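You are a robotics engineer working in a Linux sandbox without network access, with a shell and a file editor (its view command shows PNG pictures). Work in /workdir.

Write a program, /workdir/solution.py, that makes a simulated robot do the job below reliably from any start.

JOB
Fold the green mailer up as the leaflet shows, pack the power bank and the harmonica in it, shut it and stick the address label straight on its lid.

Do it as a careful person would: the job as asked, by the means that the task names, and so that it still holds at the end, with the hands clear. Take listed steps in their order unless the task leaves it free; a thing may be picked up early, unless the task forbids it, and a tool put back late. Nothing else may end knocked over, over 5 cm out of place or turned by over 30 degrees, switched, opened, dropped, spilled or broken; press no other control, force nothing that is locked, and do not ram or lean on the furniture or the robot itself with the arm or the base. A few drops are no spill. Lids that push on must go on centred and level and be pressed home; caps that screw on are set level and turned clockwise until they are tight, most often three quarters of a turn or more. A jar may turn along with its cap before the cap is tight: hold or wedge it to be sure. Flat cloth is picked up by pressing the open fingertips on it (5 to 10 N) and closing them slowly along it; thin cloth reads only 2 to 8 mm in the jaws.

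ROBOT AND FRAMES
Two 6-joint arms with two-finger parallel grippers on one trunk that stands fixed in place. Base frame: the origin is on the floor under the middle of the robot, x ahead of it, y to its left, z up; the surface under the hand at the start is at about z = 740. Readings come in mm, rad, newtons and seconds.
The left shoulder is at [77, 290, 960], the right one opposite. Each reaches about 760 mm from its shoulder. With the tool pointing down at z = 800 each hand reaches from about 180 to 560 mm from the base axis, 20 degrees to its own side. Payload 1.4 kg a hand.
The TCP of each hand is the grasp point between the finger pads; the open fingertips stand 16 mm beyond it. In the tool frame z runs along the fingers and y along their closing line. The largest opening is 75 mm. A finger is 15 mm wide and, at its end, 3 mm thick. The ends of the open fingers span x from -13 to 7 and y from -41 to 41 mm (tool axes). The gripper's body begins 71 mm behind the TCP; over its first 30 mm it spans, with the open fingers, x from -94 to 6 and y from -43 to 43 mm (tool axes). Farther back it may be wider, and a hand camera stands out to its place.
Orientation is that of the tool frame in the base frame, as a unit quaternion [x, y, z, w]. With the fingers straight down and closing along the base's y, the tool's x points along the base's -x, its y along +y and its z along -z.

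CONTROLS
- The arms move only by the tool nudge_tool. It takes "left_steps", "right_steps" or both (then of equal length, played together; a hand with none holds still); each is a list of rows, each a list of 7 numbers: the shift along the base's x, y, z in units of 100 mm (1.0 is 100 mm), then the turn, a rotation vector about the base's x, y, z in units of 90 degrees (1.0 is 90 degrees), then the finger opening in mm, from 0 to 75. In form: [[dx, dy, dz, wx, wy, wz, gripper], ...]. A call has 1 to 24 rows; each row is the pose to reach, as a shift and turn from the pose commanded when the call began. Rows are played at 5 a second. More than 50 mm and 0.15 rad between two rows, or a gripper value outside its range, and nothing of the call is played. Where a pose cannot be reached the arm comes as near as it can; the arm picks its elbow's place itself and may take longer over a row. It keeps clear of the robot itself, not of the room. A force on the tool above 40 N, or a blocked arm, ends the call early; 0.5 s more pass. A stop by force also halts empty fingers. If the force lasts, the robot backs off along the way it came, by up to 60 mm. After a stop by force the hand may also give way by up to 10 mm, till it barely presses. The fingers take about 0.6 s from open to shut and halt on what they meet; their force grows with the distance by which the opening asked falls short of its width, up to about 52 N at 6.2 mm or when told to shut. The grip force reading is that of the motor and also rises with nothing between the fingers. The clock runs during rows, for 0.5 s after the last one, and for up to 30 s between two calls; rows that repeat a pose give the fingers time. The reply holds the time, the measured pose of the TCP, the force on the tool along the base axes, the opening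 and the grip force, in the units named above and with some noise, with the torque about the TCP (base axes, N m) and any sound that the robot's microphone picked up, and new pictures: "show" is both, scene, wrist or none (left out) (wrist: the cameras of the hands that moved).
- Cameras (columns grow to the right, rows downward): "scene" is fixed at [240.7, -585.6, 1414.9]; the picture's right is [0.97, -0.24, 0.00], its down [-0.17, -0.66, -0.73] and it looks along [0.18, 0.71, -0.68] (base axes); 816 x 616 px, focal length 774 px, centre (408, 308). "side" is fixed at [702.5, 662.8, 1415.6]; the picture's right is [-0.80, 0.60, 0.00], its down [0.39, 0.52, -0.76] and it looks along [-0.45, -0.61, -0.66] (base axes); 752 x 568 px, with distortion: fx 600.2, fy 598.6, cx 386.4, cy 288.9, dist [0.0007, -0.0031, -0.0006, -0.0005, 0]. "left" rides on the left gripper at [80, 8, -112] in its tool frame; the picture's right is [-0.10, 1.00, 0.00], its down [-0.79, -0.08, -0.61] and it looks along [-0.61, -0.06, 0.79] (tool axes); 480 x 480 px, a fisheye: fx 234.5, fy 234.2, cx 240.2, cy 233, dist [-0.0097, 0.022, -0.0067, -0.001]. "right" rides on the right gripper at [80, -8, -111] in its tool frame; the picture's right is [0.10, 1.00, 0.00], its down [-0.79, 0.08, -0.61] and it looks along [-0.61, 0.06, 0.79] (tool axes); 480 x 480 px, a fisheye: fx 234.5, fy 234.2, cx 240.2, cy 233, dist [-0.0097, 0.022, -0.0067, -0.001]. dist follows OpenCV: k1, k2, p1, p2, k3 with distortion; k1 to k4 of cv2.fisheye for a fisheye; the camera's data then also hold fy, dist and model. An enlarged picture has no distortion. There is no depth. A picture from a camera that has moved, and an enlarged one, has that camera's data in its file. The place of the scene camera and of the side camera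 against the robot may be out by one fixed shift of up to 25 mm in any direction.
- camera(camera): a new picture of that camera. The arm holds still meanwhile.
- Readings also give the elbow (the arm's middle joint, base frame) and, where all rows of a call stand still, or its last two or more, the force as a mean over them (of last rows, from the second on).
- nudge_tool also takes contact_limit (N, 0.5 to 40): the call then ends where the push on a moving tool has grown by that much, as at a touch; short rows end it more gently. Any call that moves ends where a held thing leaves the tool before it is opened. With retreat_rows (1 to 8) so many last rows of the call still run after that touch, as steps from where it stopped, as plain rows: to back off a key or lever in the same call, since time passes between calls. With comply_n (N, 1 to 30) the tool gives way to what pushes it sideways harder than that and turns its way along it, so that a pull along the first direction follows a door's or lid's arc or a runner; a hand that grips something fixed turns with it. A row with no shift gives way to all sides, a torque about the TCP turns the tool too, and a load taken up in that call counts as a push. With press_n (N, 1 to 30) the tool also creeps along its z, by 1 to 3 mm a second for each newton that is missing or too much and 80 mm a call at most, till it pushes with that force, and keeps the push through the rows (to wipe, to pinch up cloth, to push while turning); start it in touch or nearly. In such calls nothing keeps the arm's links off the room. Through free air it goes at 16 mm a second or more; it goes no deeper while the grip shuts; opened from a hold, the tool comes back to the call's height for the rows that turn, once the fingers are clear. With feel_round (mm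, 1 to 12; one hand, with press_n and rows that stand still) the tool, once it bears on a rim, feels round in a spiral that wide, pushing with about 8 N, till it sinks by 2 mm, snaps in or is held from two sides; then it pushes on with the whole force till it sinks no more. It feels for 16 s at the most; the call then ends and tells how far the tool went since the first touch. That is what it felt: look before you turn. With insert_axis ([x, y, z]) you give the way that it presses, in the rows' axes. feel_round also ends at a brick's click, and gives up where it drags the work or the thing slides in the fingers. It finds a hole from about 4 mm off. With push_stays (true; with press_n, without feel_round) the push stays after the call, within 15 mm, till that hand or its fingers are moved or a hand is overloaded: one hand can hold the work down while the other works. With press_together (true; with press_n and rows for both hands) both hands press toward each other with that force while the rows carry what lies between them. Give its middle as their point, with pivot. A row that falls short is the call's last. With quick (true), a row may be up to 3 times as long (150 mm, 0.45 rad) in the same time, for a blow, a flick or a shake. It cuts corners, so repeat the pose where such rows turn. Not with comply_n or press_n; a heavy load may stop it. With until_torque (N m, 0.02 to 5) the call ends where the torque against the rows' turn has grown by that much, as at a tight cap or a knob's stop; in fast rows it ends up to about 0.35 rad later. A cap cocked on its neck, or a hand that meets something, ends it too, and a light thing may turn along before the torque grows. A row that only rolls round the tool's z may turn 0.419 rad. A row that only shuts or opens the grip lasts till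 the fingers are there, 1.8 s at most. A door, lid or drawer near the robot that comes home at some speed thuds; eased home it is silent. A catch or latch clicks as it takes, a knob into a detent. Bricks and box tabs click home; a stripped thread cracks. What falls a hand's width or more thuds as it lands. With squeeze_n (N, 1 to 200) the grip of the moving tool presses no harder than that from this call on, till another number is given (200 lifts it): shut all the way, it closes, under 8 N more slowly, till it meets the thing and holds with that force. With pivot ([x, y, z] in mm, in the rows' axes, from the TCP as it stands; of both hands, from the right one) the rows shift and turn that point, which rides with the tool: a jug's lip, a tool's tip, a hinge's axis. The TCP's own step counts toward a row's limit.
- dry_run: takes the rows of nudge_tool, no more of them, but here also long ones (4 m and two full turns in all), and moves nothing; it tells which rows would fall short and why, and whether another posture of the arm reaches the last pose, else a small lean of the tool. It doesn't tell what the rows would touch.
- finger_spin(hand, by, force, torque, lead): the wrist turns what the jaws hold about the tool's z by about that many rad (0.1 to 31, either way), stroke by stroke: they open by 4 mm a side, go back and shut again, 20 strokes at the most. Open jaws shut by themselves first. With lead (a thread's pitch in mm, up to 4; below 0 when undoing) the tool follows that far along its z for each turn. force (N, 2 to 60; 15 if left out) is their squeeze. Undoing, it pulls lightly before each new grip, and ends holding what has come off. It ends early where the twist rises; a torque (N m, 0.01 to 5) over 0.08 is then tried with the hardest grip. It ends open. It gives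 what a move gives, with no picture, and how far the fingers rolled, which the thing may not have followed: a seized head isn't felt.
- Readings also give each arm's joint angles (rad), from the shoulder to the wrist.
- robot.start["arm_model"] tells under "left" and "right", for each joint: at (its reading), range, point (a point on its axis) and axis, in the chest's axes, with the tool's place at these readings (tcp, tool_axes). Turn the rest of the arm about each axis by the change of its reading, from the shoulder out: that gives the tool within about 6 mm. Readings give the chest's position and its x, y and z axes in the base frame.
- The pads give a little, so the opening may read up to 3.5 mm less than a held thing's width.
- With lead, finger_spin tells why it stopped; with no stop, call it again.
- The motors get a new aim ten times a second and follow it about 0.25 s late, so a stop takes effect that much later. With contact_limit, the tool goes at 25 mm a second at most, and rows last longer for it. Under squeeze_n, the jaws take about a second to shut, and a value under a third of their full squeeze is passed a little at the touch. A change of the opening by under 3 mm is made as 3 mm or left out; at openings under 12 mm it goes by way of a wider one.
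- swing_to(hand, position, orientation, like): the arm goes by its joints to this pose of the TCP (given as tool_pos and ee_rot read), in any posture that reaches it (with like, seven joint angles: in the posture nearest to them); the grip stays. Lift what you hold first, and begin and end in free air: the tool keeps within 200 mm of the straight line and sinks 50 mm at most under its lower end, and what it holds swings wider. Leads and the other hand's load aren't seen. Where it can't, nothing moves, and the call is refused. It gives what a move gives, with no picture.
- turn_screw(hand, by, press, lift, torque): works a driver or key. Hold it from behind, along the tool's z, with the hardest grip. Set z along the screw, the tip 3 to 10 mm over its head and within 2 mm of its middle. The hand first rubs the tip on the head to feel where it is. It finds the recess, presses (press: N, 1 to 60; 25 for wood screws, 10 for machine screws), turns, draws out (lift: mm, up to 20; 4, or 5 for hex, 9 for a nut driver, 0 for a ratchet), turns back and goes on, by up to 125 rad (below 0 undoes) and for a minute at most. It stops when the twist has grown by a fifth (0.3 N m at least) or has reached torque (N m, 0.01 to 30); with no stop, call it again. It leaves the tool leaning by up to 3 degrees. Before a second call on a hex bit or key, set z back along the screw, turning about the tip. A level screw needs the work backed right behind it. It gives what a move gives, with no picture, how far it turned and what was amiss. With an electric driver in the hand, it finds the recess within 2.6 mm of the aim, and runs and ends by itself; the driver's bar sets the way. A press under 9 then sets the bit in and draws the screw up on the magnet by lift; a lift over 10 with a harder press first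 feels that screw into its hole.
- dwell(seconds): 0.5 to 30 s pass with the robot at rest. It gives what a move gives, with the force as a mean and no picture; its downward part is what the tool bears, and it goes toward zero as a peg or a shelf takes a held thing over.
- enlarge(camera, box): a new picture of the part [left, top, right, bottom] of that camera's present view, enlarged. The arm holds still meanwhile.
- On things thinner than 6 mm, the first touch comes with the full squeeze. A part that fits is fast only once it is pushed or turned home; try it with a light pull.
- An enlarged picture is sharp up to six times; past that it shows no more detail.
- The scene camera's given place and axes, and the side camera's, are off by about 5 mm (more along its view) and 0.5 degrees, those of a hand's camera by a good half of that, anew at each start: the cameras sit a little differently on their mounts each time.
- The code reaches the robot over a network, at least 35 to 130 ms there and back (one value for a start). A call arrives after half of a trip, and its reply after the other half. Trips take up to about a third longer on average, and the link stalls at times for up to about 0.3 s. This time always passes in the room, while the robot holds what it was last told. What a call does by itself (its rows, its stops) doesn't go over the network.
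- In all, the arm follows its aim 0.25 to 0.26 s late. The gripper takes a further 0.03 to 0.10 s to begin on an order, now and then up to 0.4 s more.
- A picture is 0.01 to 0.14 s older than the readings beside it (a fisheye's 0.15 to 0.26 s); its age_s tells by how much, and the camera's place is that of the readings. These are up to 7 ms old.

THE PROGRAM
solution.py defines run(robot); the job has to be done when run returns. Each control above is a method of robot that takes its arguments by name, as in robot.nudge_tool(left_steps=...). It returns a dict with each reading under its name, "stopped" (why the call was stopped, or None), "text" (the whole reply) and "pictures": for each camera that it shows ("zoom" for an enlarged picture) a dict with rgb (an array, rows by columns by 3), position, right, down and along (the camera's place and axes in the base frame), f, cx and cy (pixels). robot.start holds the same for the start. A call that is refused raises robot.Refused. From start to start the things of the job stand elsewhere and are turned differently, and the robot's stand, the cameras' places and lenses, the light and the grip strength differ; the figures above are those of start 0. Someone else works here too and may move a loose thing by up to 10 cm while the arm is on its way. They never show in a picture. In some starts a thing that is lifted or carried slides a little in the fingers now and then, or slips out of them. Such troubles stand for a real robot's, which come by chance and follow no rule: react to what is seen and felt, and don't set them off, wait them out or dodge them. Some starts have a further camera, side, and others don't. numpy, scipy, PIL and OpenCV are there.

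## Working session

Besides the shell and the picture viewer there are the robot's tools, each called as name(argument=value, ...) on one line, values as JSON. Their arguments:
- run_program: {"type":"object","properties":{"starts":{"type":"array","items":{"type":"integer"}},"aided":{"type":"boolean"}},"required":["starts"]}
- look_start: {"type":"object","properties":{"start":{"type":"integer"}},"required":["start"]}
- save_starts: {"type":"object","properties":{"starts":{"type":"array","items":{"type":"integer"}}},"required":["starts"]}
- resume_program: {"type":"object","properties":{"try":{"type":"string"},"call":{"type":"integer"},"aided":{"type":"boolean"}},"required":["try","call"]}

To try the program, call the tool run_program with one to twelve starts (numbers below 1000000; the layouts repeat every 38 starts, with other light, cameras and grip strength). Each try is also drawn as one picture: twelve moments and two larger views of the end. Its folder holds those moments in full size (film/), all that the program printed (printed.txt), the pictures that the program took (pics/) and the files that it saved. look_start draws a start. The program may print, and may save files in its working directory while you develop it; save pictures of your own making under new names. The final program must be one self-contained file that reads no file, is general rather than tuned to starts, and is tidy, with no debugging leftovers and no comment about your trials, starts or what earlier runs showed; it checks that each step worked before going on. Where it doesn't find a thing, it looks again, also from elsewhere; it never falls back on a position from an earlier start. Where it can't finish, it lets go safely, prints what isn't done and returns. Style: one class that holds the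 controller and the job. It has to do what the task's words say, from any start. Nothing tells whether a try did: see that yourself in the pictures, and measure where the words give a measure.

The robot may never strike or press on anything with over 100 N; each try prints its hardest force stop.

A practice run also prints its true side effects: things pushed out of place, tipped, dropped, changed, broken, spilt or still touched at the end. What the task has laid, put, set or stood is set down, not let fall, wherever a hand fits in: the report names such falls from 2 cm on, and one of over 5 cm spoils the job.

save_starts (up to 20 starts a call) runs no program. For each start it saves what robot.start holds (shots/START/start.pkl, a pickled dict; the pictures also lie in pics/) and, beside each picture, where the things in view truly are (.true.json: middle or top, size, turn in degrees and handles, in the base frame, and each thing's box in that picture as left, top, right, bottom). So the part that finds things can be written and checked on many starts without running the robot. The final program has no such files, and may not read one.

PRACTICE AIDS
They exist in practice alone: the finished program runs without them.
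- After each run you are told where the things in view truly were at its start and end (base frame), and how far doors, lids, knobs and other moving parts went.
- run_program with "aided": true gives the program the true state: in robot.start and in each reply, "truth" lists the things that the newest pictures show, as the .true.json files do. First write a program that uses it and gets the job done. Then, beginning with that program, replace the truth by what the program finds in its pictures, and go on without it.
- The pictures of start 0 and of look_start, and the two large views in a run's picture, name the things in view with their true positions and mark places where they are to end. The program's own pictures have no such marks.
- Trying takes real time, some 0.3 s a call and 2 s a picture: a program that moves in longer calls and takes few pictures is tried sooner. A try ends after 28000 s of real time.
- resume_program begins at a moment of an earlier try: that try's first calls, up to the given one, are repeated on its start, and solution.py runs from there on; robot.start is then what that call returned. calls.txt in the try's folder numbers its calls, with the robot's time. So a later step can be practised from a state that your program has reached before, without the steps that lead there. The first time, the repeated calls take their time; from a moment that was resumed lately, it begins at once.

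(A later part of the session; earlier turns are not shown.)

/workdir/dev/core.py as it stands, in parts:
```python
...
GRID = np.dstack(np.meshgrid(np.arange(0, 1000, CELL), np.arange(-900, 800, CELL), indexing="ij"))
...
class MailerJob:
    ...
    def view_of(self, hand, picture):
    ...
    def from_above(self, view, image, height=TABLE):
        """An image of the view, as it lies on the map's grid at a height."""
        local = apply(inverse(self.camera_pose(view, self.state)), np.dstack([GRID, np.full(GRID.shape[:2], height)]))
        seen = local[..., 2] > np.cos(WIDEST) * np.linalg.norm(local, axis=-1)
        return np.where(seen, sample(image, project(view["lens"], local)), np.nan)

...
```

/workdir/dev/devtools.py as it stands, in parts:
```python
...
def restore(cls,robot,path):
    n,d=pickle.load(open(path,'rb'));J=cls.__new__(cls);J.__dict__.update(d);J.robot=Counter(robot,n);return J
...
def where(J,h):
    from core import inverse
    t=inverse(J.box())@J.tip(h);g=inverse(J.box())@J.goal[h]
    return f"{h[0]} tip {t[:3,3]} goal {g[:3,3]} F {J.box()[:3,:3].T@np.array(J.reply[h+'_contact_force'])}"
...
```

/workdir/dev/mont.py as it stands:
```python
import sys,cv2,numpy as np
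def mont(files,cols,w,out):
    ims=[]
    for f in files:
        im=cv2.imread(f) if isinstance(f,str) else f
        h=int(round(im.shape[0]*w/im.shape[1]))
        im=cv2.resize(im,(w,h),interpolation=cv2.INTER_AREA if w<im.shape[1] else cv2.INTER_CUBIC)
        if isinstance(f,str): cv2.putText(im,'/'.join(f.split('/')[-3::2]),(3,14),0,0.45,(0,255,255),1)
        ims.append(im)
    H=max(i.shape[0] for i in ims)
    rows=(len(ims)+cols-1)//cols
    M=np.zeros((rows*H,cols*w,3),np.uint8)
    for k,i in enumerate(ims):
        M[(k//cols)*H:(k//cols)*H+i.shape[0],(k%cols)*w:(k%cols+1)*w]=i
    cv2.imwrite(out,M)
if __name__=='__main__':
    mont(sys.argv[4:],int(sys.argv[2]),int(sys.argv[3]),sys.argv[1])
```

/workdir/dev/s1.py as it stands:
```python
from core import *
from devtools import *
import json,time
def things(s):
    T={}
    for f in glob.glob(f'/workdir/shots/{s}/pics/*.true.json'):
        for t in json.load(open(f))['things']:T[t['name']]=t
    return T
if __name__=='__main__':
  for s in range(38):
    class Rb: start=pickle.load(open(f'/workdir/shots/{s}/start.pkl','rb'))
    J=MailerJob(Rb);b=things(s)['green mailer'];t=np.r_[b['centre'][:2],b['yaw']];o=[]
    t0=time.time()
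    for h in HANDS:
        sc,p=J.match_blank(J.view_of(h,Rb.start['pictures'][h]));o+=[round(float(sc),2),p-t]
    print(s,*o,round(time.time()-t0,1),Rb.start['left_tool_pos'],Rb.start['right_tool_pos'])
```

run_program(starts=[0,4,13,18,24,31,32,33])

```text
start 0: the program ran to its end; ended at 45 s after 22 calls; force stops 0; side effects: none; picture: runs/062_start0/film.png
truly, at the start (base frame, mm): green mailer middle [317.0, -29.0, 741.0], turned -80.0 degrees; power bank middle [453.0, 216.0, 749.0], turned 151.0 degrees; green mailer inside top [321.0, -28.0, 743.0], turned -80.0 degrees; harmonica middle [330.0, 402.0, 749.0], turned 77.0 degrees; address label middle [443.0, -248.0, 815.0], turned -102.0 degrees; green mailer front wall middle [231.0, -44.0, 741.0], turned to 0.0 degrees (shut 90.0, open 0.0); green mailer left wall top middle [289.0, 134.0, 741.0], turned to 0.0 degrees (shut 90.0, open 0.0); green mailer left inner wall middle [284.0, 165.0, 741.0], turned to 0.0 degrees (shut 90.0, open 0.0); green mailer left outer wall middle [295.0, 102.0, 741.0], turned to -0.0 degrees (shut 90.0, open 0.0); green mailer left back ear middle [381.0, 110.0, 741.0], turned to 0.0 degrees (shut 90.0, open 0.0); green mailer right front ear middle [253.0, -168.0, 741.0], turned to -0.0 degrees (shut 90.0, open 0.0); green mailer right outer wall middle [340.0, -159.0, 741.0], turned to -0.0 degrees (shut 90.0, open 0.0); green mailer left front ear middle [210.0, 81.0, 741.0], turned to -0.0 degrees (shut 90.0, open 0.0); green mailer back wall middle [404.0, -14.0, 741.0], turned to -0.0 degrees (shut 90.0, open 0.0); green mailer right wall top middle [345.0, -191.0, 741.0], turned to 0.0 degrees (shut 90.0, open 0.0); green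 mailer right back ear middle [424.0, -138.0, 741.0], turned to 0.0 degrees (shut 90.0, open 0.0)
truly, at the end (base frame, mm): green mailer middle [317.0, -29.0, 741.0], turned -80.0 degrees; power bank middle [453.0, 216.0, 749.0], turned 151.0 degrees; green mailer inside top [321.0, -28.0, 743.0], turned -80.0 degrees; harmonica middle [330.0, 402.0, 749.0], turned 77.0 degrees; address label middle [443.0, -248.0, 815.0], turned -102.0 degrees; green mailer right inner wall middle [350.0, -223.0, 741.0], turned to 0.0 degrees (shut 90.0, open 0.0); green mailer right wall top middle [345.0, -191.0, 741.0], turned to 0.0 degrees (shut 90.0, open 0.0); green mailer left inner wall middle [284.0, 165.0, 741.0], turned to 0.0 degrees (shut 90.0, open 0.0); label feeder middle [483.0, -257.0, 777.0], turned -102.0 degrees; green mailer right front ear middle [253.0, -168.0, 741.0], turned to -0.0 degrees (shut 90.0, open 0.0); green mailer right outer wall middle [340.0, -159.0, 741.0], turned to -0.0 degrees (shut 90.0, open 0.0); green mailer left wall top middle [289.0, 134.0, 741.0], turned to 0.0 degrees (shut 90.0, open 0.0); green mailer left outer wall middle [295.0, 102.0, 741.0], turned to -0.0 degrees (shut 90.0, open 0.0); green mailer left back ear middle [381.0, 110.0, 741.0], turned to 0.0 degrees (shut 90.0, open 0.0); green mailer right back ear middle [424.0, -138.0, 741.0], turned to 0.0 degrees (shut 90.0, open 0.0); green mailer left front ear middle [210.0, 81.0, 741.0], turned to -0.0 degrees (shut 90.0, open 0.0)
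truly, parts that move: green mailer front wall turns from 90 (shut) to 0 (open) degrees: 0 at the start, 0 to 0 on the way, 0 at the end; green mailer left wall top turns from 90 (shut) to 0 (open) degrees: 0 at the start, 0 to 0 on the way, 0 at the end; green mailer left inner wall turns from 90 (shut) to 0 (open) degrees: 0 at the start, 0 to 0 on the way, 0 at the end; green mailer left outer wall turns from 90 (shut) to 0 (open) degrees: -0 at the start, -0 to -0 on the way, -0 at the end; green mailer left back ear turns from 90 (shut) to 0 (open) degrees: 0 at the start, 0 to 0 on the way, 0 at the end; green mailer right front ear turns from 90 (shut) to 0 (open) degrees: -0 at the start, -0 to -0 on the way, -0 at the end; green mailer right outer wall turns from 90 (shut) to 0 (open) degrees: -0 at the start, -0 to -0 on the way, -0 at the end; green mailer left front ear turns from 90 (shut) to 0 (open) degrees: -0 at the start, -0 to -0 on the way, -0 at the end
[312.5 -27.2 -80.5] [(127, 130), (89, 92), 0, 0, (139, 146), (109, 110), 0, 0]
checkpoint survey call 22

start 4: the program ran to its end; ended at 45 s after 22 calls; force stops 0; side effects: none; picture: runs/062_start4/film.png
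truly, at the start (base frame, mm): green mailer middle [478.0, -136.0, 741.0], turned 128.0 degrees; power bank middle [363.0, 276.0, 749.0], turned -97.0 degrees; green mailer inside top [475.0, -138.0, 743.0], turned 128.0 degrees; harmonica middle [554.0, 236.0, 749.0], turned -10.0 degrees; address label middle [610.0, -425.0, 815.0], turned -59.0 degrees; green mailer lid middle [340.0, -242.0, 741.0], turned to -0.0 degrees (shut 90.0, open 0.0); green mailer back wall middle [408.0, -190.0, 741.0], turned to -0.0 degrees (shut 90.0, open 0.0); green mailer right lid wing middle [270.0, -153.0, 741.0], turned to 0.0 degrees (shut 90.0, open 0.0); green mailer tuck flap middle [275.0, -293.0, 741.0], turned to -0.0 degrees (shut 90.0, open 0.0); green mailer right back ear middle [333.0, -89.0, 741.0], turned to 0.0 degrees (shut 90.0, open 0.0); green mailer left lid wing middle [408.0, -333.0, 741.0], turned to 0.0 degrees (shut 90.0, open 0.0); green mailer right inner wall middle [358.0, 20.0, 741.0], turned to 0.0 degrees (shut 90.0, open 0.0); green mailer left back ear middle [487.0, -288.0, 741.0], turned to 0.0 degrees (shut 90.0, open 0.0); green mailer right wall top middle [377.0, -5.0, 741.0], turned to 0.0 degrees (shut 90.0, open 0.0); green mailer right outer wall middle [397.0, -31.0, 741.0], turned to -0.0 degrees (shut 90.0, open 0.0); green mailer right front ear middle [470.0, 17.0, 741.0], turned to -0.0 degrees (shut 90.0, open 0.0)
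truly, at the end (base frame, mm): green mailer middle [478.0, -136.0, 741.0], turned 128.0 degrees; power bank middle [363.0, 276.0, 749.0], turned -97.0 degrees; green mailer inside top [475.0, -138.0, 743.0], turned 128.0 degrees; harmonica middle [554.0, 236.0, 749.0], turned -10.0 degrees; address label middle [610.0, -425.0, 815.0], turned -59.0 degrees; green mailer tuck flap middle [275.0, -293.0, 741.0], turned to -0.0 degrees (shut 90.0, open 0.0); green mailer lid middle [340.0, -242.0, 741.0], turned to -0.0 degrees (shut 90.0, open 0.0); green mailer left lid wing middle [408.0, -333.0, 741.0], turned to 0.0 degrees (shut 90.0, open 0.0); green mailer back wall middle [408.0, -190.0, 741.0], turned to -0.0 degrees (shut 90.0, open 0.0); green mailer right lid wing middle [270.0, -153.0, 741.0], turned to 0.0 degrees (shut 90.0, open 0.0); green mailer left back ear middle [487.0, -288.0, 741.0], turned to 0.0 degrees (shut 90.0, open 0.0); green mailer right back ear middle [333.0, -89.0, 741.0], turned to 0.0 degrees (shut 90.0, open 0.0); green mailer left outer wall middle [559.0, -241.0, 741.0], turned to -0.0 degrees (shut 90.0, open 0.0); green mailer left wall top middle [579.0, -266.0, 741.0], turned to 0.0 degrees (shut 90.0, open 0.0); green mailer left inner wall middle [598.0, -291.0, 741.0], turned to 0.0 degrees (shut 90.0, open 0.0); green mailer right outer wall middle [397.0, -31.0, 741.0], turned to -0.0 degrees (shut 90.0, open 0.0)
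truly, parts that move: green mailer lid turns from 90 (shut) to 0 (open) degrees: -0 at the start, -0 to -0 on the way, -0 at the end; green mailer back wall turns from 90 (shut) to 0 (open) degrees: -0 at the start, -0 to -0 on the way, -0 at the end; green mailer right lid wing turns from 90 (shut) to 0 (open) degrees: 0 at the start, 0 to 0 on the way, 0 at the end; green mailer tuck flap turns from 90 (shut) to 0 (open) degrees: -0 at the start, -0 to -0 on the way, -0 at the end; green mailer right back ear turns from 90 (shut) to 0 (open) degrees: 0 at the start, 0 to 0 on the way, 0 at the end; green mailer left lid wing turns from 90 (shut) to 0 (open) degrees: 0 at the start, 0 to 0 on the way, 0 at the end; green mailer right inner wall turns from 90 (shut) to 0 (open) degrees: 0 at the start, 0 to 0 on the way, 0 at the end; green mailer left back ear turns from 90 (shut) to 0 (open) degrees: 0 at the start, 0 to 0 on the way, 0 at the end
[ 473.8 -137.5  128.1] [(81, 84), (69, 76), 0, 0, (114, 119), (65, 68), (76, 77), (76, 76)]
checkpoint survey call 22

start 13: the program ran to its end; ended at 45 s after 22 calls; force stops 0; side effects: none; picture: runs/062_start13/film.png
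truly, at the start (base frame, mm): green mailer middle [254.0, -54.0, 741.0], turned -103.0 degrees; power bank middle [398.0, 293.0, 749.0], turned -87.0 degrees; green mailer inside top [257.0, -55.0, 743.0], turned -103.0 degrees; harmonica middle [229.0, 221.0, 749.0], turned -140.0 degrees; address label middle [366.0, -397.0, 815.0], turned -73.0 degrees; green mailer left wall top middle [292.0, 106.0, 741.0], turned to 0.0 degrees (shut 90.0, open 0.0); green mailer back wall middle [339.0, -75.0, 741.0], turned to -0.0 degrees (shut 90.0, open 0.0); green mailer left inner wall middle [299.0, 137.0, 741.0], turned to 0.0 degrees (shut 90.0, open 0.0); green mailer left outer wall middle [284.0, 74.0, 741.0], turned to -0.0 degrees (shut 90.0, open 0.0); green mailer left back ear middle [367.0, 48.0, 741.0], turned to 0.0 degrees (shut 90.0, open 0.0); green mailer right back ear middle [309.0, -197.0, 741.0], turned to 0.0 degrees (shut 90.0, open 0.0); green mailer lid middle [423.0, -95.0, 741.0], turned to -0.0 degrees (shut 90.0, open 0.0); green mailer right outer wall middle [223.0, -183.0, 741.0], turned to -0.0 degrees (shut 90.0, open 0.0); green mailer right lid wing middle [398.0, -205.0, 741.0], turned to 0.0 degrees (shut 90.0, open 0.0); green mailer left front ear middle [199.0, 88.0, 741.0], turned to -0.0 degrees (shut 90.0, open 0.0); green mailer right wall top middle [215.0, -215.0, 741.0], turned to 0.0 degrees (shut 90.0, open 0.0)
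truly, at the end (base frame, mm): green mailer middle [254.0, -54.0, 741.0], turned -103.0 degrees; power bank middle [398.0, 293.0, 749.0], turned -87.0 degrees; green mailer inside top [257.0, -55.0, 743.0], turned -103.0 degrees; harmonica middle [229.0, 221.0, 749.0], turned -140.0 degrees; address label middle [366.0, -397.0, 815.0], turned -73.0 degrees; label feeder middle [405.0, -385.0, 777.0], turned -73.0 degrees; green mailer right inner wall middle [208.0, -246.0, 741.0], turned to 0.0 degrees (shut 90.0, open 0.0); green mailer right back ear middle [309.0, -197.0, 741.0], turned to 0.0 degrees (shut 90.0, open 0.0); green mailer right wall top middle [215.0, -215.0, 741.0], turned to 0.0 degrees (shut 90.0, open 0.0); green mailer right lid wing middle [398.0, -205.0, 741.0], turned to 0.0 degrees (shut 90.0, open 0.0); green mailer right outer wall middle [223.0, -183.0, 741.0], turned to -0.0 degrees (shut 90.0, open 0.0); green mailer left inner wall middle [299.0, 137.0, 741.0], turned to 0.0 degrees (shut 90.0, open 0.0); green mailer left wall top middle [292.0, 106.0, 741.0], turned to 0.0 degrees (shut 90.0, open 0.0); green mailer right front ear middle [140.0, -157.0, 741.0], turned to -0.0 degrees (shut 90.0, open 0.0); green mailer back wall middle [339.0, -75.0, 741.0], turned to -0.0 degrees (shut 90.0, open 0.0); green mailer left outer wall middle [284.0, 74.0, 741.0], turned to -0.0 degrees (shut 90.0, open 0.0)
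truly, parts that move: green mailer left wall top turns from 90 (shut) to 0 (open) degrees: 0 at the start, 0 to 0 on the way, 0 at the end; green mailer back wall turns from 90 (shut) to 0 (open) degrees: -0 at the start, -0 to -0 on the way, -0 at the end; green mailer left inner wall turns from 90 (shut) to 0 (open) degrees: 0 at the start, 0 to 0 on the way, 0 at the end; green mailer left outer wall turns from 90 (shut) to 0 (open) degrees: -0 at the start, -0 to -0 on the way, -0 at the end; green mailer left back ear turns from 90 (shut) to 0 (open) degrees: 0 at the start, 0 to 0 on the way, 0 at the end; green mailer right back ear turns from 90 (shut) to 0 (open) degrees: 0 at the start, 0 to 0 on the way, 0 at the end; green mailer lid turns from 90 (shut) to 0 (open) degrees: -0 at the start, -0 to -0 on the way, -0 at the end; green mailer right outer wall turns from 90 (shut) to 0 (open) degrees: -0 at the start, -0 to -0 on the way, -0 at the end
[ 243.1  -58.4 -103.1] [(111, 112), (65, 66), 0, 0, (87, 91), (48, 51), 0, 0]
checkpoint survey call 22

start 18: the program ran to its end; ended at 45 s after 22 calls; force stops 0; side effects: none; picture: runs/062_start18/film.png
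truly, at the start (base frame, mm): green mailer middle [287.0, -328.0, 741.0], turned 53.0 degrees; power bank middle [445.0, 79.0, 749.0], turned -107.0 degrees; green mailer inside top [284.0, -325.0, 743.0], turned 53.0 degrees; harmonica middle [309.0, 44.0, 749.0], turned -133.0 degrees; green mailer front wall middle [357.0, -381.0, 741.0], turned to 0.0 degrees (shut 90.0, open 0.0); green mailer left front ear middle [279.0, -480.0, 741.0], turned to -0.0 degrees (shut 90.0, open 0.0); green mailer left outer wall middle [206.0, -433.0, 741.0], turned to -0.0 degrees (shut 90.0, open 0.0); green mailer back wall middle [217.0, -274.0, 741.0], turned to -0.0 degrees (shut 90.0, open 0.0); green mailer right lid wing middle [217.0, -131.0, 741.0], turned to 0.0 degrees (shut 90.0, open 0.0); green mailer left wall top middle [187.0, -458.0, 741.0], turned to 0.0 degrees (shut 90.0, open 0.0); green mailer left back ear middle [141.0, -375.0, 741.0], turned to 0.0 degrees (shut 90.0, open 0.0); green mailer right front ear middle [432.0, -280.0, 741.0], turned to -0.0 degrees (shut 90.0, open 0.0); green mailer right back ear middle [295.0, -175.0, 741.0], turned to 0.0 degrees (shut 90.0, open 0.0); green mailer left inner wall middle [167.0, -484.0, 741.0], turned to 0.0 degrees (shut 90.0, open 0.0); green mailer right outer wall middle [368.0, -222.0, 741.0], turned to -0.0 degrees (shut 90.0, open 0.0); green mailer right wall top middle [387.0, -197.0, 741.0], turned to 0.0 degrees (shut 90.0, open 0.0)
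truly, at the end (base frame, mm): green mailer middle [287.0, -328.0, 741.0], turned 53.0 degrees; power bank middle [445.0, 79.0, 749.0], turned -107.0 degrees; green mailer inside top [284.0, -325.0, 743.0], turned 53.0 degrees; harmonica middle [309.0, 44.0, 749.0], turned -133.0 degrees; address label middle [65.0, -614.0, 815.0], turned -162.0 degrees; green mailer front wall middle [357.0, -381.0, 741.0], turned to 0.0 degrees (shut 90.0, open 0.0); green mailer back wall middle [217.0, -274.0, 741.0], turned to -0.0 degrees (shut 90.0, open 0.0); green mailer left outer wall middle [206.0, -433.0, 741.0], turned to -0.0 degrees (shut 90.0, open 0.0); green mailer right outer wall middle [368.0, -222.0, 741.0], turned to -0.0 degrees (shut 90.0, open 0.0); green mailer left front ear middle [279.0, -480.0, 741.0], turned to -0.0 degrees (shut 90.0, open 0.0); green mailer left back ear middle [141.0, -375.0, 741.0], turned to 0.0 degrees (shut 90.0, open 0.0); green mailer left wall top middle [187.0, -458.0, 741.0], turned to 0.0 degrees (shut 90.0, open 0.0); green mailer right front ear middle [432.0, -280.0, 741.0], turned to -0.0 degrees (shut 90.0, open 0.0); green mailer right back ear middle [295.0, -175.0, 741.0], turned to 0.0 degrees (shut 90.0, open 0.0); green mailer right wall top middle [387.0, -197.0, 741.0], turned to 0.0 degrees (shut 90.0, open 0.0); green mailer lid middle [149.0, -221.0, 741.0], turned to -0.0 degrees (shut 90.0, open 0.0)
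truly, parts that move: green mailer front wall turns from 90 (shut) to 0 (open) degrees: 0 at the start, 0 to 0 on the way, 0 at the end; green mailer left front ear turns from 90 (shut) to 0 (open) degrees: -0 at the start, -0 to -0 on the way, -0 at the end; green mailer left outer wall turns from 90 (shut) to 0 (open) degrees: -0 at the start, -0 to -0 on the way, -0 at the end; green mailer back wall turns from 90 (shut) to 0 (open) degrees: -0 at the start, -0 to -0 on the way, -0 at the end; green mailer right lid wing turns from 90 (shut) to 0 (open) degrees: 0 at the start, 0 to 0 on the way, 0 at the end; green mailer left wall top turns from 90 (shut) to 0 (open) degrees: 0 at the start, 0 to 0 on the way, 0 at the end; green mailer left back ear turns from 90 (shut) to 0 (open) degrees: 0 at the start, 0 to 0 on the way, 0 at the end; green mailer right front ear turns from 90 (shut) to 0 (open) degrees: -0 at the start, -0 to -0 on the way, -0 at the end
[ 294.1 -332.4   52.5] [(70, 70), 0, 0, 0, (76, 78), 0, (43, 44), (77, 80)]
checkpoint survey call 22

start 24: the program ran to its end; ended at 44 s after 22 calls; force stops 0; side effects: none; picture: runs/062_start24/film.png
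truly, at the start (base frame, mm): green mailer middle [278.0, 89.0, 741.0], turned -83.0 degrees; power bank middle [395.0, 451.0, 749.0], turned -150.0 degrees; green mailer inside top [282.0, 89.0, 743.0], turned -83.0 degrees; harmonica middle [267.0, 461.0, 749.0], turned -173.0 degrees; address label middle [511.0, -294.0, 815.0], turned -115.0 degrees; green mailer left inner wall middle [255.0, 284.0, 741.0], turned to 0.0 degrees (shut 90.0, open 0.0); green mailer right outer wall middle [294.0, -43.0, 741.0], turned to -0.0 degrees (shut 90.0, open 0.0); green mailer left wall top middle [259.0, 252.0, 741.0], turned to 0.0 degrees (shut 90.0, open 0.0); green mailer right wall top middle [298.0, -75.0, 741.0], turned to 0.0 degrees (shut 90.0, open 0.0); green mailer right front ear middle [207.0, -47.0, 741.0], turned to -0.0 degrees (shut 90.0, open 0.0); green mailer left outer wall middle [262.0, 220.0, 741.0], turned to -0.0 degrees (shut 90.0, open 0.0); green mailer front wall middle [191.0, 78.0, 741.0], turned to -0.0 degrees (shut 90.0, open 0.0); green mailer right back ear middle [379.0, -26.0, 741.0], turned to 0.0 degrees (shut 90.0, open 0.0); green mailer right inner wall middle [301.0, -107.0, 741.0], turned to 0.0 degrees (shut 90.0, open 0.0); green mailer left front ear middle [177.0, 203.0, 741.0], turned to -0.0 degrees (shut 90.0, open 0.0); green mailer left back ear middle [349.0, 224.0, 741.0], turned to 0.0 degrees (shut 90.0, open 0.0)
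truly, at the end (base frame, mm): green mailer middle [278.0, 89.0, 741.0], turned -83.0 degrees; power bank middle [395.0, 451.0, 749.0], turned -150.0 degrees; green mailer inside top [282.0, 89.0, 743.0], turned -83.0 degrees; harmonica middle [267.0, 461.0, 749.0], turned -173.0 degrees; address label middle [511.0, -294.0, 815.0], turned -115.0 degrees; green mailer left inner wall middle [255.0, 284.0, 741.0], turned to 0.0 degrees (shut 90.0, open 0.0); green mailer left wall top middle [259.0, 252.0, 741.0], turned to 0.0 degrees (shut 90.0, open 0.0); green mailer left outer wall middle [262.0, 220.0, 741.0], turned to -0.0 degrees (shut 90.0, open 0.0); green mailer left back ear middle [349.0, 224.0, 741.0], turned to 0.0 degrees (shut 90.0, open 0.0); green mailer left front ear middle [177.0, 203.0, 741.0], turned to -0.0 degrees (shut 90.0, open 0.0); green mailer left lid wing middle [439.0, 222.0, 741.0], turned to 0.0 degrees (shut 90.0, open 0.0); label feeder middle [548.0, -311.0, 777.0], turned -115.0 degrees; green mailer right inner wall middle [301.0, -107.0, 741.0], turned to 0.0 degrees (shut 90.0, open 0.0); green mailer back wall middle [366.0, 99.0, 741.0], turned to -0.0 degrees (shut 90.0, open 0.0); green mailer right wall top middle [298.0, -75.0, 741.0], turned to 0.0 degrees (shut 90.0, open 0.0); green mailer lid middle [451.0, 109.0, 741.0], turned to -0.0 degrees (shut 90.0, open 0.0)
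truly, parts that move: green mailer left inner wall turns from 90 (shut) to 0 (open) degrees: 0 at the start, 0 to 0 on the way, 0 at the end; green mailer right outer wall turns from 90 (shut) to 0 (open) degrees: -0 at the start, -0 to -0 on the way, -0 at the end; green mailer left wall top turns from 90 (shut) to 0 (open) degrees: 0 at the start, 0 to 0 on the way, 0 at the end; green mailer right wall top turns from 90 (shut) to 0 (open) degrees: 0 at the start, 0 to 0 on the way, 0 at the end; green mailer right front ear turns from 90 (shut) to 0 (open) degrees: -0 at the start, -0 to -0 on the way, -0 at the end; green mailer left outer wall turns from 90 (shut) to 0 (open) degrees: -0 at the start, -0 to -0 on the way, -0 at the end; green mailer front wall turns from 90 (shut) to 0 (open) degrees: -0 at the start, -0 to -0 on the way, -0 at the end; green mailer right back ear turns from 90 (shut) to 0 (open) degrees: 0 at the start, 0 to 0 on the way, 0 at the end
[273.7  87.2 -83.2] [(102, 107), (57, 58), 0, 0, (103, 107), (89, 90), 0, 0]
checkpoint survey call 22

start 31: the program ran to its end; ended at 46 s after 22 calls; force stops 0; side effects: none; picture: runs/062_start31/film.png
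truly, at the start (base frame, mm): green mailer middle [265.0, -140.0, 741.0], turned -74.0 degrees; power bank middle [283.0, 203.0, 749.0], turned -51.0 degrees; green mailer inside top [268.0, -139.0, 743.0], turned -74.0 degrees; harmonica middle [385.0, 143.0, 749.0], turned -121.0 degrees; address label middle [286.0, -507.0, 815.0], turned -55.0 degrees; green mailer left back ear middle [314.0, 5.0, 741.0], turned to 0.0 degrees (shut 90.0, open 0.0); green mailer left wall top middle [220.0, 19.0, 741.0], turned to 0.0 degrees (shut 90.0, open 0.0); green mailer left inner wall middle [212.0, 50.0, 741.0], turned to 0.0 degrees (shut 90.0, open 0.0); green mailer left outer wall middle [229.0, -12.0, 741.0], turned to -0.0 degrees (shut 90.0, open 0.0); green mailer right outer wall middle [300.0, -267.0, 741.0], turned to -0.0 degrees (shut 90.0, open 0.0); green mailer right wall top middle [309.0, -299.0, 741.0], turned to 0.0 degrees (shut 90.0, open 0.0); green mailer left lid wing middle [403.0, 17.0, 741.0], turned to 0.0 degrees (shut 90.0, open 0.0); green mailer right inner wall middle [318.0, -329.0, 741.0], turned to 0.0 degrees (shut 90.0, open 0.0); green mailer right front ear middle [215.0, -285.0, 741.0], turned to -0.0 degrees (shut 90.0, open 0.0); green mailer right back ear middle [382.0, -238.0, 741.0], turned to 0.0 degrees (shut 90.0, open 0.0); green mailer left front ear middle [147.0, -42.0, 741.0], turned to -0.0 degrees (shut 90.0, open 0.0)
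truly, at the end (base frame, mm): green mailer middle [265.0, -140.0, 741.0], turned -74.0 degrees; power bank middle [283.0, 203.0, 749.0], turned -51.0 degrees; green mailer inside top [268.0, -139.0, 743.0], turned -74.0 degrees; harmonica middle [385.0, 143.0, 749.0], turned -121.0 degrees; address label middle [286.0, -507.0, 815.0], turned -55.0 degrees; green mailer right inner wall middle [318.0, -329.0, 741.0], turned to 0.0 degrees (shut 90.0, open 0.0); green mailer right wall top middle [309.0, -299.0, 741.0], turned to 0.0 degrees (shut 90.0, open 0.0); green mailer right outer wall middle [300.0, -267.0, 741.0], turned to -0.0 degrees (shut 90.0, open 0.0); label feeder middle [320.0, -484.0, 777.0], turned -55.0 degrees; green mailer right front ear middle [215.0, -285.0, 741.0], turned to -0.0 degrees (shut 90.0, open 0.0); green mailer right back ear middle [382.0, -238.0, 741.0], turned to 0.0 degrees (shut 90.0, open 0.0); green mailer front wall middle [180.0, -163.0, 741.0], turned to 0.0 degrees (shut 90.0, open 0.0); green mailer right lid wing middle [464.0, -202.0, 741.0], turned to 0.0 degrees (shut 90.0, open 0.0); green mailer back wall middle [350.0, -116.0, 741.0], turned to -0.0 degrees (shut 90.0, open 0.0); green mailer lid middle [433.0, -93.0, 741.0], turned to -0.0 degrees (shut 90.0, open 0.0); green mailer left inner wall middle [212.0, 50.0, 741.0], turned to 0.0 degrees (shut 90.0, open 0.0)
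truly, parts that move: green mailer left back ear turns from 90 (shut) to 0 (open) degrees: 0 at the start, 0 to 0 on the way, 0 at the end; green mailer left wall top turns from 90 (shut) to 0 (open) degrees: 0 at the start, 0 to 0 on the way, 0 at the end; green mailer left inner wall turns from 90 (shut) to 0 (open) degrees: 0 at the start, 0 to 0 on the way, 0 at the end; green mailer left outer wall turns from 90 (shut) to 0 (open) degrees: -0 at the start, -0 to -0 on the way, -0 at the end; green mailer right outer wall turns from 90 (shut) to 0 (open) degrees: -0 at the start, -0 to -0 on the way, -0 at the end; green mailer right wall top turns from 90 (shut) to 0 (open) degrees: 0 at the start, 0 to 0 on the way, 0 at the end; green mailer left lid wing turns from 90 (shut) to 0 (open) degrees: 0 at the start, 0 to 0 on the way, 0 at the end; green mailer right inner wall turns from 90 (shut) to 0 (open) degrees: 0 at the start, 0 to 0 on the way, 0 at the end
[ 260.7 -140.3  -74.0] [(106, 110), (100, 102), 0, 0, (123, 132), (76, 78), 0, (73, 74)]
checkpoint survey call 22

start 32: the program ran to its end; ended at 45 s after 22 calls; force stops 0; side effects: none; picture: runs/062_start32/film.png
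truly, at the start (base frame, mm): green mailer middle [565.0, 0.0, 741.0], turned 84.0 degrees; power bank middle [497.0, 369.0, 749.0], turned -79.0 degrees; green mailer inside top [561.0, 1.0, 743.0], turned 84.0 degrees; harmonica middle [306.0, 356.0, 749.0], turned -141.0 degrees; address label middle [541.0, -286.0, 815.0], turned -98.0 degrees; green mailer left lid wing middle [379.0, -95.0, 741.0], turned to 0.0 degrees (shut 90.0, open 0.0); green mailer tuck flap middle [309.0, 26.0, 741.0], turned to -0.0 degrees (shut 90.0, open 0.0); green mailer lid middle [392.0, 18.0, 741.0], turned to -0.0 degrees (shut 90.0, open 0.0); green mailer right lid wing middle [402.0, 131.0, 741.0], turned to 0.0 degrees (shut 90.0, open 0.0); green mailer left back ear middle [466.0, -116.0, 741.0], turned to 0.0 degrees (shut 90.0, open 0.0); green mailer right back ear middle [492.0, 134.0, 741.0], turned to 0.0 degrees (shut 90.0, open 0.0); green mailer back wall middle [478.0, 9.0, 741.0], turned to -0.0 degrees (shut 90.0, open 0.0); green mailer right inner wall middle [585.0, 196.0, 741.0], turned to 0.0 degrees (shut 90.0, open 0.0); green mailer right wall top middle [582.0, 164.0, 741.0], turned to 0.0 degrees (shut 90.0, open 0.0); green mailer left outer wall middle [552.0, -132.0, 741.0], turned to -0.0 degrees (shut 90.0, open 0.0); green mailer left wall top middle [549.0, -164.0, 741.0], turned to 0.0 degrees (shut 90.0, open 0.0)
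truly, at the end (base frame, mm): green mailer middle [565.0, 0.0, 741.0], turned 84.0 degrees; power bank middle [497.0, 369.0, 749.0], turned -79.0 degrees; green mailer inside top [561.0, 1.0, 743.0], turned 84.0 degrees; harmonica middle [306.0, 356.0, 749.0], turned -141.0 degrees; address label middle [541.0, -286.0, 815.0], turned -98.0 degrees; green mailer right lid wing middle [402.0, 131.0, 741.0], turned to 0.0 degrees (shut 90.0, open 0.0); green mailer left lid wing middle [379.0, -95.0, 741.0], turned to 0.0 degrees (shut 90.0, open 0.0); label feeder middle [581.0, -291.0, 777.0], turned -98.0 degrees; green mailer right back ear middle [492.0, 134.0, 741.0], turned to 0.0 degrees (shut 90.0, open 0.0); green mailer left back ear middle [466.0, -116.0, 741.0], turned to 0.0 degrees (shut 90.0, open 0.0); green mailer left inner wall middle [545.0, -195.0, 741.0], turned to 0.0 degrees (shut 90.0, open 0.0); green mailer left wall top middle [549.0, -164.0, 741.0], turned to 0.0 degrees (shut 90.0, open 0.0); green mailer tuck flap middle [309.0, 26.0, 741.0], turned to -0.0 degrees (shut 90.0, open 0.0); green mailer right inner wall middle [585.0, 196.0, 741.0], turned to 0.0 degrees (shut 90.0, open 0.0); green mailer left outer wall middle [552.0, -132.0, 741.0], turned to -0.0 degrees (shut 90.0, open 0.0); green mailer lid middle [392.0, 18.0, 741.0], turned to -0.0 degrees (shut 90.0, open 0.0)
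truly, parts that move: green mailer left lid wing turns from 90 (shut) to 0 (open) degrees: 0 at the start, 0 to 0 on the way, 0 at the end; green mailer tuck flap turns from 90 (shut) to 0 (open) degrees: -0 at the start, -0 to -0 on the way, -0 at the end; green mailer lid turns from 90 (shut) to 0 (open) degrees: -0 at the start, -0 to -0 on the way, -0 at the end; green mailer right lid wing turns from 90 (shut) to 0 (open) degrees: 0 at the start, 0 to 0 on the way, 0 at the end; green mailer left back ear turns from 90 (shut) to 0 (open) degrees: 0 at the start, 0 to 0 on the way, 0 at the end; green mailer right back ear turns from 90 (shut) to 0 (open) degrees: 0 at the start, 0 to 0 on the way, 0 at the end; green mailer back wall turns from 90 (shut) to 0 (open) degrees: -0 at the start, -0 to -0 on the way, -0 at the end; green mailer right inner wall turns from 90 (shut) to 0 (open) degrees: 0 at the start, 0 to 0 on the way, 0 at the end
[563.0  -3.4  83.8] [(100, 101), (116, 118), 0, (75, 75), (107, 107), (122, 124), 0, (67, 68)]
checkpoint survey call 22

start 33: the program ran to its end; ended at 44 s after 22 calls; force stops 0; side effects: none; picture: runs/062_start33/film.png
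truly, at the start (base frame, mm): green mailer middle [351.0, -100.0, 741.0], turned 44.0 degrees; power bank middle [304.0, 258.0, 749.0], turned 159.0 degrees; green mailer inside top [349.0, -97.0, 743.0], turned 44.0 degrees; harmonica middle [543.0, 142.0, 749.0], turned 65.0 degrees; address label middle [524.0, -374.0, 815.0], turned -64.0 degrees; green mailer right lid wing middle [312.0, 105.0, 741.0], turned to 0.0 degrees (shut 90.0, open 0.0); green mailer right back ear middle [383.0, 49.0, 741.0], turned to 0.0 degrees (shut 90.0, open 0.0); green mailer lid middle [231.0, 26.0, 741.0], turned to -0.0 degrees (shut 90.0, open 0.0); green mailer back wall middle [290.0, -36.0, 741.0], turned to -0.0 degrees (shut 90.0, open 0.0); green mailer left outer wall middle [255.0, -192.0, 741.0], turned to -0.0 degrees (shut 90.0, open 0.0); green mailer tuck flap middle [174.0, 86.0, 741.0], turned to -0.0 degrees (shut 90.0, open 0.0); green mailer left back ear middle [200.0, -124.0, 741.0], turned to 0.0 degrees (shut 90.0, open 0.0); green mailer left wall top middle [232.0, -214.0, 741.0], turned to 0.0 degrees (shut 90.0, open 0.0); green mailer right outer wall middle [447.0, -9.0, 741.0], turned to -0.0 degrees (shut 90.0, open 0.0); green mailer front wall middle [412.0, -164.0, 741.0], turned to 0.0 degrees (shut 90.0, open 0.0); green mailer right wall top middle [471.0, 14.0, 741.0], turned to 0.0 degrees (shut 90.0, open 0.0)
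truly, at the end (base frame, mm): green mailer middle [351.0, -100.0, 741.0], turned 44.0 degrees; power bank middle [304.0, 258.0, 749.0], turned 159.0 degrees; green mailer inside top [349.0, -97.0, 743.0], turned 44.0 degrees; harmonica middle [543.0, 142.0, 749.0], turned 65.0 degrees; address label middle [524.0, -374.0, 815.0], turned -64.0 degrees; green mailer left front ear middle [320.0, -250.0, 741.0], turned to -0.0 degrees (shut 90.0, open 0.0); green mailer left inner wall middle [209.0, -236.0, 741.0], turned to 0.0 degrees (shut 90.0, open 0.0); green mailer left wall top middle [232.0, -214.0, 741.0], turned to 0.0 degrees (shut 90.0, open 0.0); green mailer left outer wall middle [255.0, -192.0, 741.0], turned to -0.0 degrees (shut 90.0, open 0.0); green mailer front wall middle [412.0, -164.0, 741.0], turned to 0.0 degrees (shut 90.0, open 0.0); green mailer right lid wing middle [312.0, 105.0, 741.0], turned to 0.0 degrees (shut 90.0, open 0.0); green mailer left back ear middle [200.0, -124.0, 741.0], turned to 0.0 degrees (shut 90.0, open 0.0); label feeder middle [561.0, -357.0, 777.0], turned -64.0 degrees; green mailer tuck flap middle [174.0, 86.0, 741.0], turned to -0.0 degrees (shut 90.0, open 0.0); green mailer right back ear middle [383.0, 49.0, 741.0], turned to 0.0 degrees (shut 90.0, open 0.0); green mailer back wall middle [290.0, -36.0, 741.0], turned to -0.0 degrees (shut 90.0, open 0.0)
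truly, parts that move: green mailer right lid wing turns from 90 (shut) to 0 (open) degrees: 0 at the start, 0 to 0 on the way, 0 at the end; green mailer right back ear turns from 90 (shut) to 0 (open) degrees: 0 at the start, 0 to 0 on the way, 0 at the end; green mailer lid turns from 90 (shut) to 0 (open) degrees: -0 at the start, -0 to -0 on the way, -0 at the end; green mailer back wall turns from 90 (shut) to 0 (open) degrees: -0 at the start, -0 to -0 on the way, -0 at the end; green mailer left outer wall turns from 90 (shut) to 0 (open) degrees: -0 at the start, -0 to -0 on the way, -0 at the end; green mailer tuck flap turns from 90 (shut) to 0 (open) degrees: -0 at the start, -0 to -0 on the way, -0 at the end; green mailer left back ear turns from 90 (shut) to 0 (open) degrees: 0 at the start, 0 to 0 on the way, 0 at the end; green mailer left wall top turns from 90 (shut) to 0 (open) degrees: 0 at the start, 0 to 0 on the way, 0 at the end
[ 349.5 -101.2   44.1] [(107, 109), (70, 70), 0, 0, (96, 98), (52, 53), 0, 0]
checkpoint survey call 22
```

```bash
cd /workdir; python3 dev/mont.py view/a.png 4 400 $(ls runs/062_start31/pics/0[0-9][1-9]_*t.png runs/062_start31/pics/0[1-9]0_*t.png | sort)
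```

```text
(no output)
```

View /workdir/view/a.png

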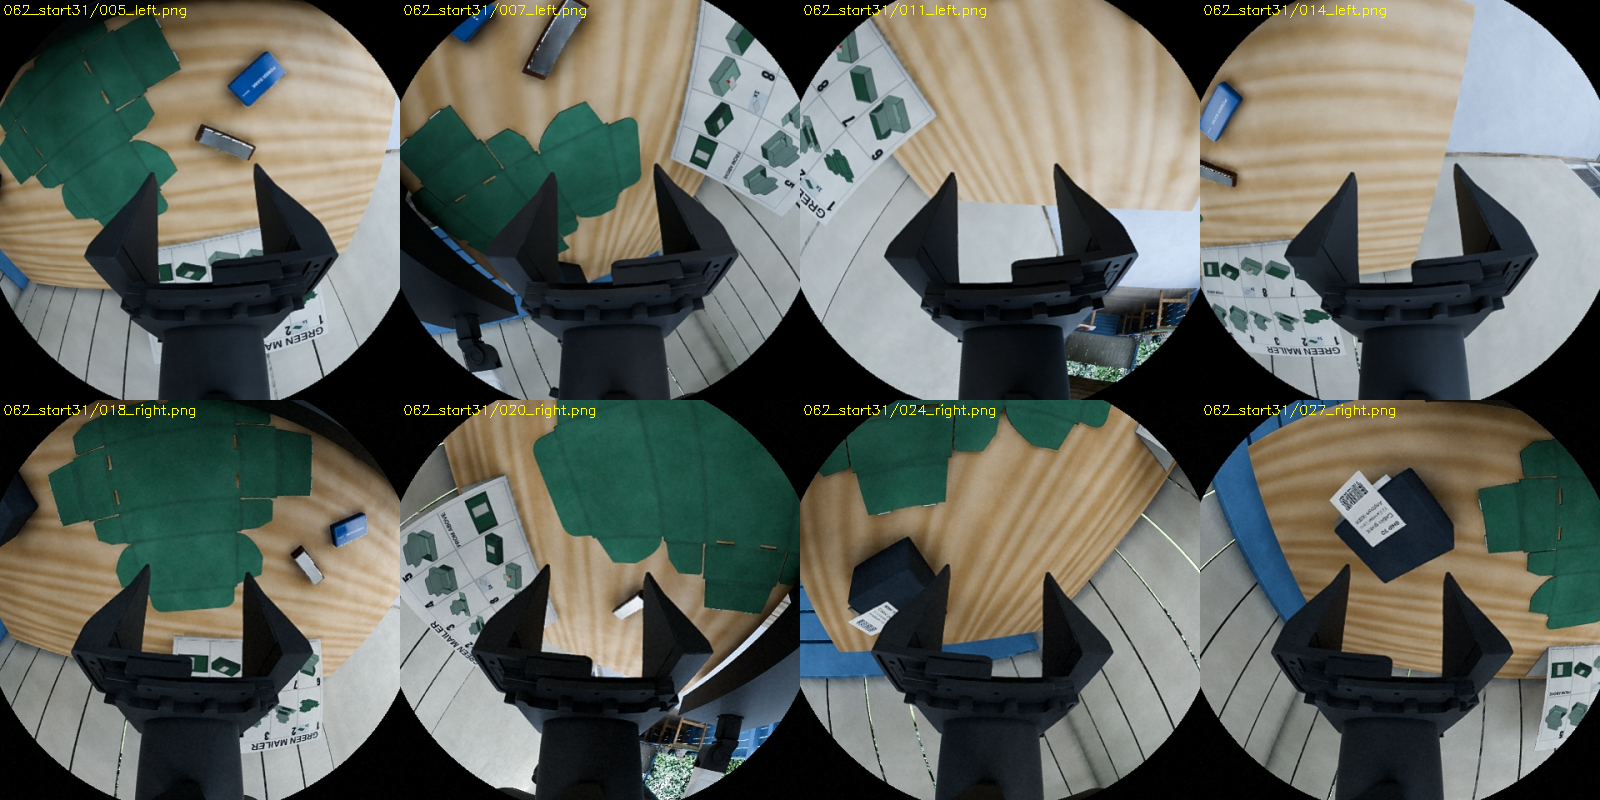

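```bash
cd /workdir/dev; cat > s2.py <<'E'
from job import *
from devtools import *
from s1 import things
from mont import mont
def load(path):
    class Rb: start=None;Refused=Exception
    J=restore(Job,Rb,path)
    for v in J.views:
        w=J.view_of(v['hand'],dict(v['lens'],rgb=v['rgb']))
        for k in w:
            if k not in('joints','way'):v[k]=w[k]
    return J
if __name__=='__main__':
  ims=[]
  for s in (0,4,13,18,24,31,32,33):
    J=load(f'/workdir/runs/062_start{s}/ck_survey.pkl')
    votes=np.zeros(GRID.shape[:2]);seen=votes.copy();o=[]
    for v in J.views:
        r,g,b=cv2.split(cv2.GaussianBlur(v['rgb'],(0,0),0.7)+4)
        u,w=np.log(r/b),np.log(r/g)
        wood=(u>0.25)&(w>0.2*u)&(w<0.62*u)&(r>50)
        o.append((np.percentile(u[wood],[2,50,98]),np.percentile((w/u)[wood],[2,50,98])))
        m=J.from_above(v,(wood|(v['card']>0)).astype(np.float32))
        votes+=np.nan_to_num(m)>0.7;seen+=np.nan_to_num(J.from_above(v,v['light']))>50
    print(s,np.round(np.min(o,0)*100).ravel(),np.round(np.max(o,0)*100).ravel())
    im=np.dstack([np.where(votes>0,0,np.minimum(seen*60,200)),np.minimum(votes*90,255),votes*0]).astype(np.uint8)[::-1,::-1].copy()
    cv2.putText(im,str(s),(3,14),0,0.5,(255,255,255),1)
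    for x in(200,400,600):cv2.line(im,(195,250-x//4),(205,250-x//4),(0,0,255))
    ims.append(im)
  mont(ims,3,500,'/workdir/view/a.png')
E
python3 s2.py
```

```text
0 [25.0 32.0 50.0 30.0 35.0 39.0] [31.0 46.0 74.0 35.0 38.0 45.0]
4 [26.0 37.0 63.0 32.0 36.0 41.0] [32.0 52.0 80.0 36.0 41.0 47.0]
13 [25.0 35.0 65.0 30.0 34.0 38.0] [35.0 56.0 83.0 33.0 38.0 45.0]
18 [25.0 31.0 51.0 30.0 35.0 39.0] [26.0 40.0 63.0 33.0 36.0 49.0]
24 [25.0 30.0 51.0 27.0 32.0 37.0] [26.0 38.0 59.0 32.0 35.0 39.0]
31 [25.0 32.0 49.0 31.0 34.0 37.0] [30.0 49.0 76.0 33.0 37.0 43.0]
32 [26.0 38.0 63.0 33.0 36.0 40.0] [32.0 50.0 78.0 38.0 43.0 48.0]
33 [25.0 37.0 61.0 20.0 20.0 21.0] [42.0 54.0 80.0 36.0 41.0 47.0]/workdir/dev/s2.py:22: RuntimeWarning: divide by zero encountered in divide
  o.append((np.percentile(u[wood],[2,50,98]),np.percentile((w/u)[wood],[2,50,98])))
/workdir/dev/s2.py:22: RuntimeWarning: invalid value encountered in divide
  o.append((np.percentile(u[wood],[2,50,98]),np.percentile((w/u)[wood],[2,50,98])))
```

View /workdir/view/a.png

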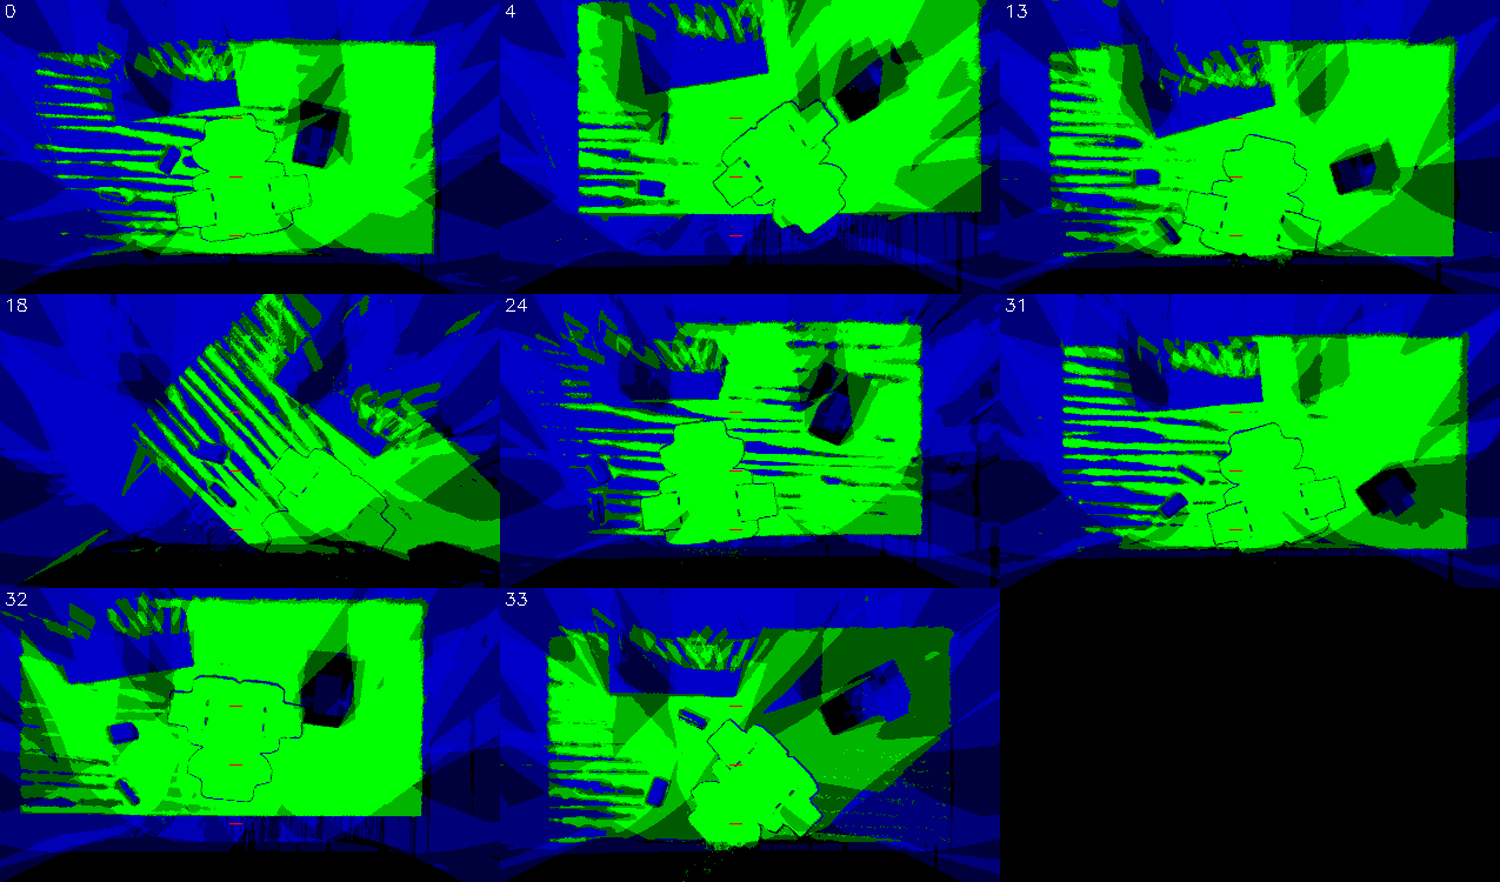

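```bash
cd /workdir/dev; cat > s3.py <<'E'
from s2 import *
ims=[]
for s in (0,18,24,31,33,4):
    J=load(f'/workdir/runs/062_start{s}/ck_survey.pkl')
    for h in HANDS:
        P=np.concatenate([cv2.GaussianBlur(v['rgb'],(0,0),1.0).reshape(-1,3) for v in J.views if v['hand']==h])+4
        P=P[P.mean(1)>60];u=np.log(P[:,0]/P[:,2]);m=np.log(P[:,1]**2/P[:,0]/P[:,2])/2
        H=np.histogram2d(m,u,(120,260),((-.2,.4),(-.5,.8)))[0]
        im=cv2.applyColorMap(np.clip(np.log1p(H)*30,0,255).astype(np.uint8),cv2.COLORMAP_JET)[::-1].copy()
        cv2.line(im,(100,0),(100,120),(255,255,255));cv2.line(im,(0,80),(260,80),(255,255,255));cv2.putText(im,f'{s}{h[0]}',(3,14),0,0.5,(255,255,255),1);ims.append(im)
mont(ims,4,390,'/workdir/view/a.png')
E
python3 s3.py
```

```text
(no output)
```

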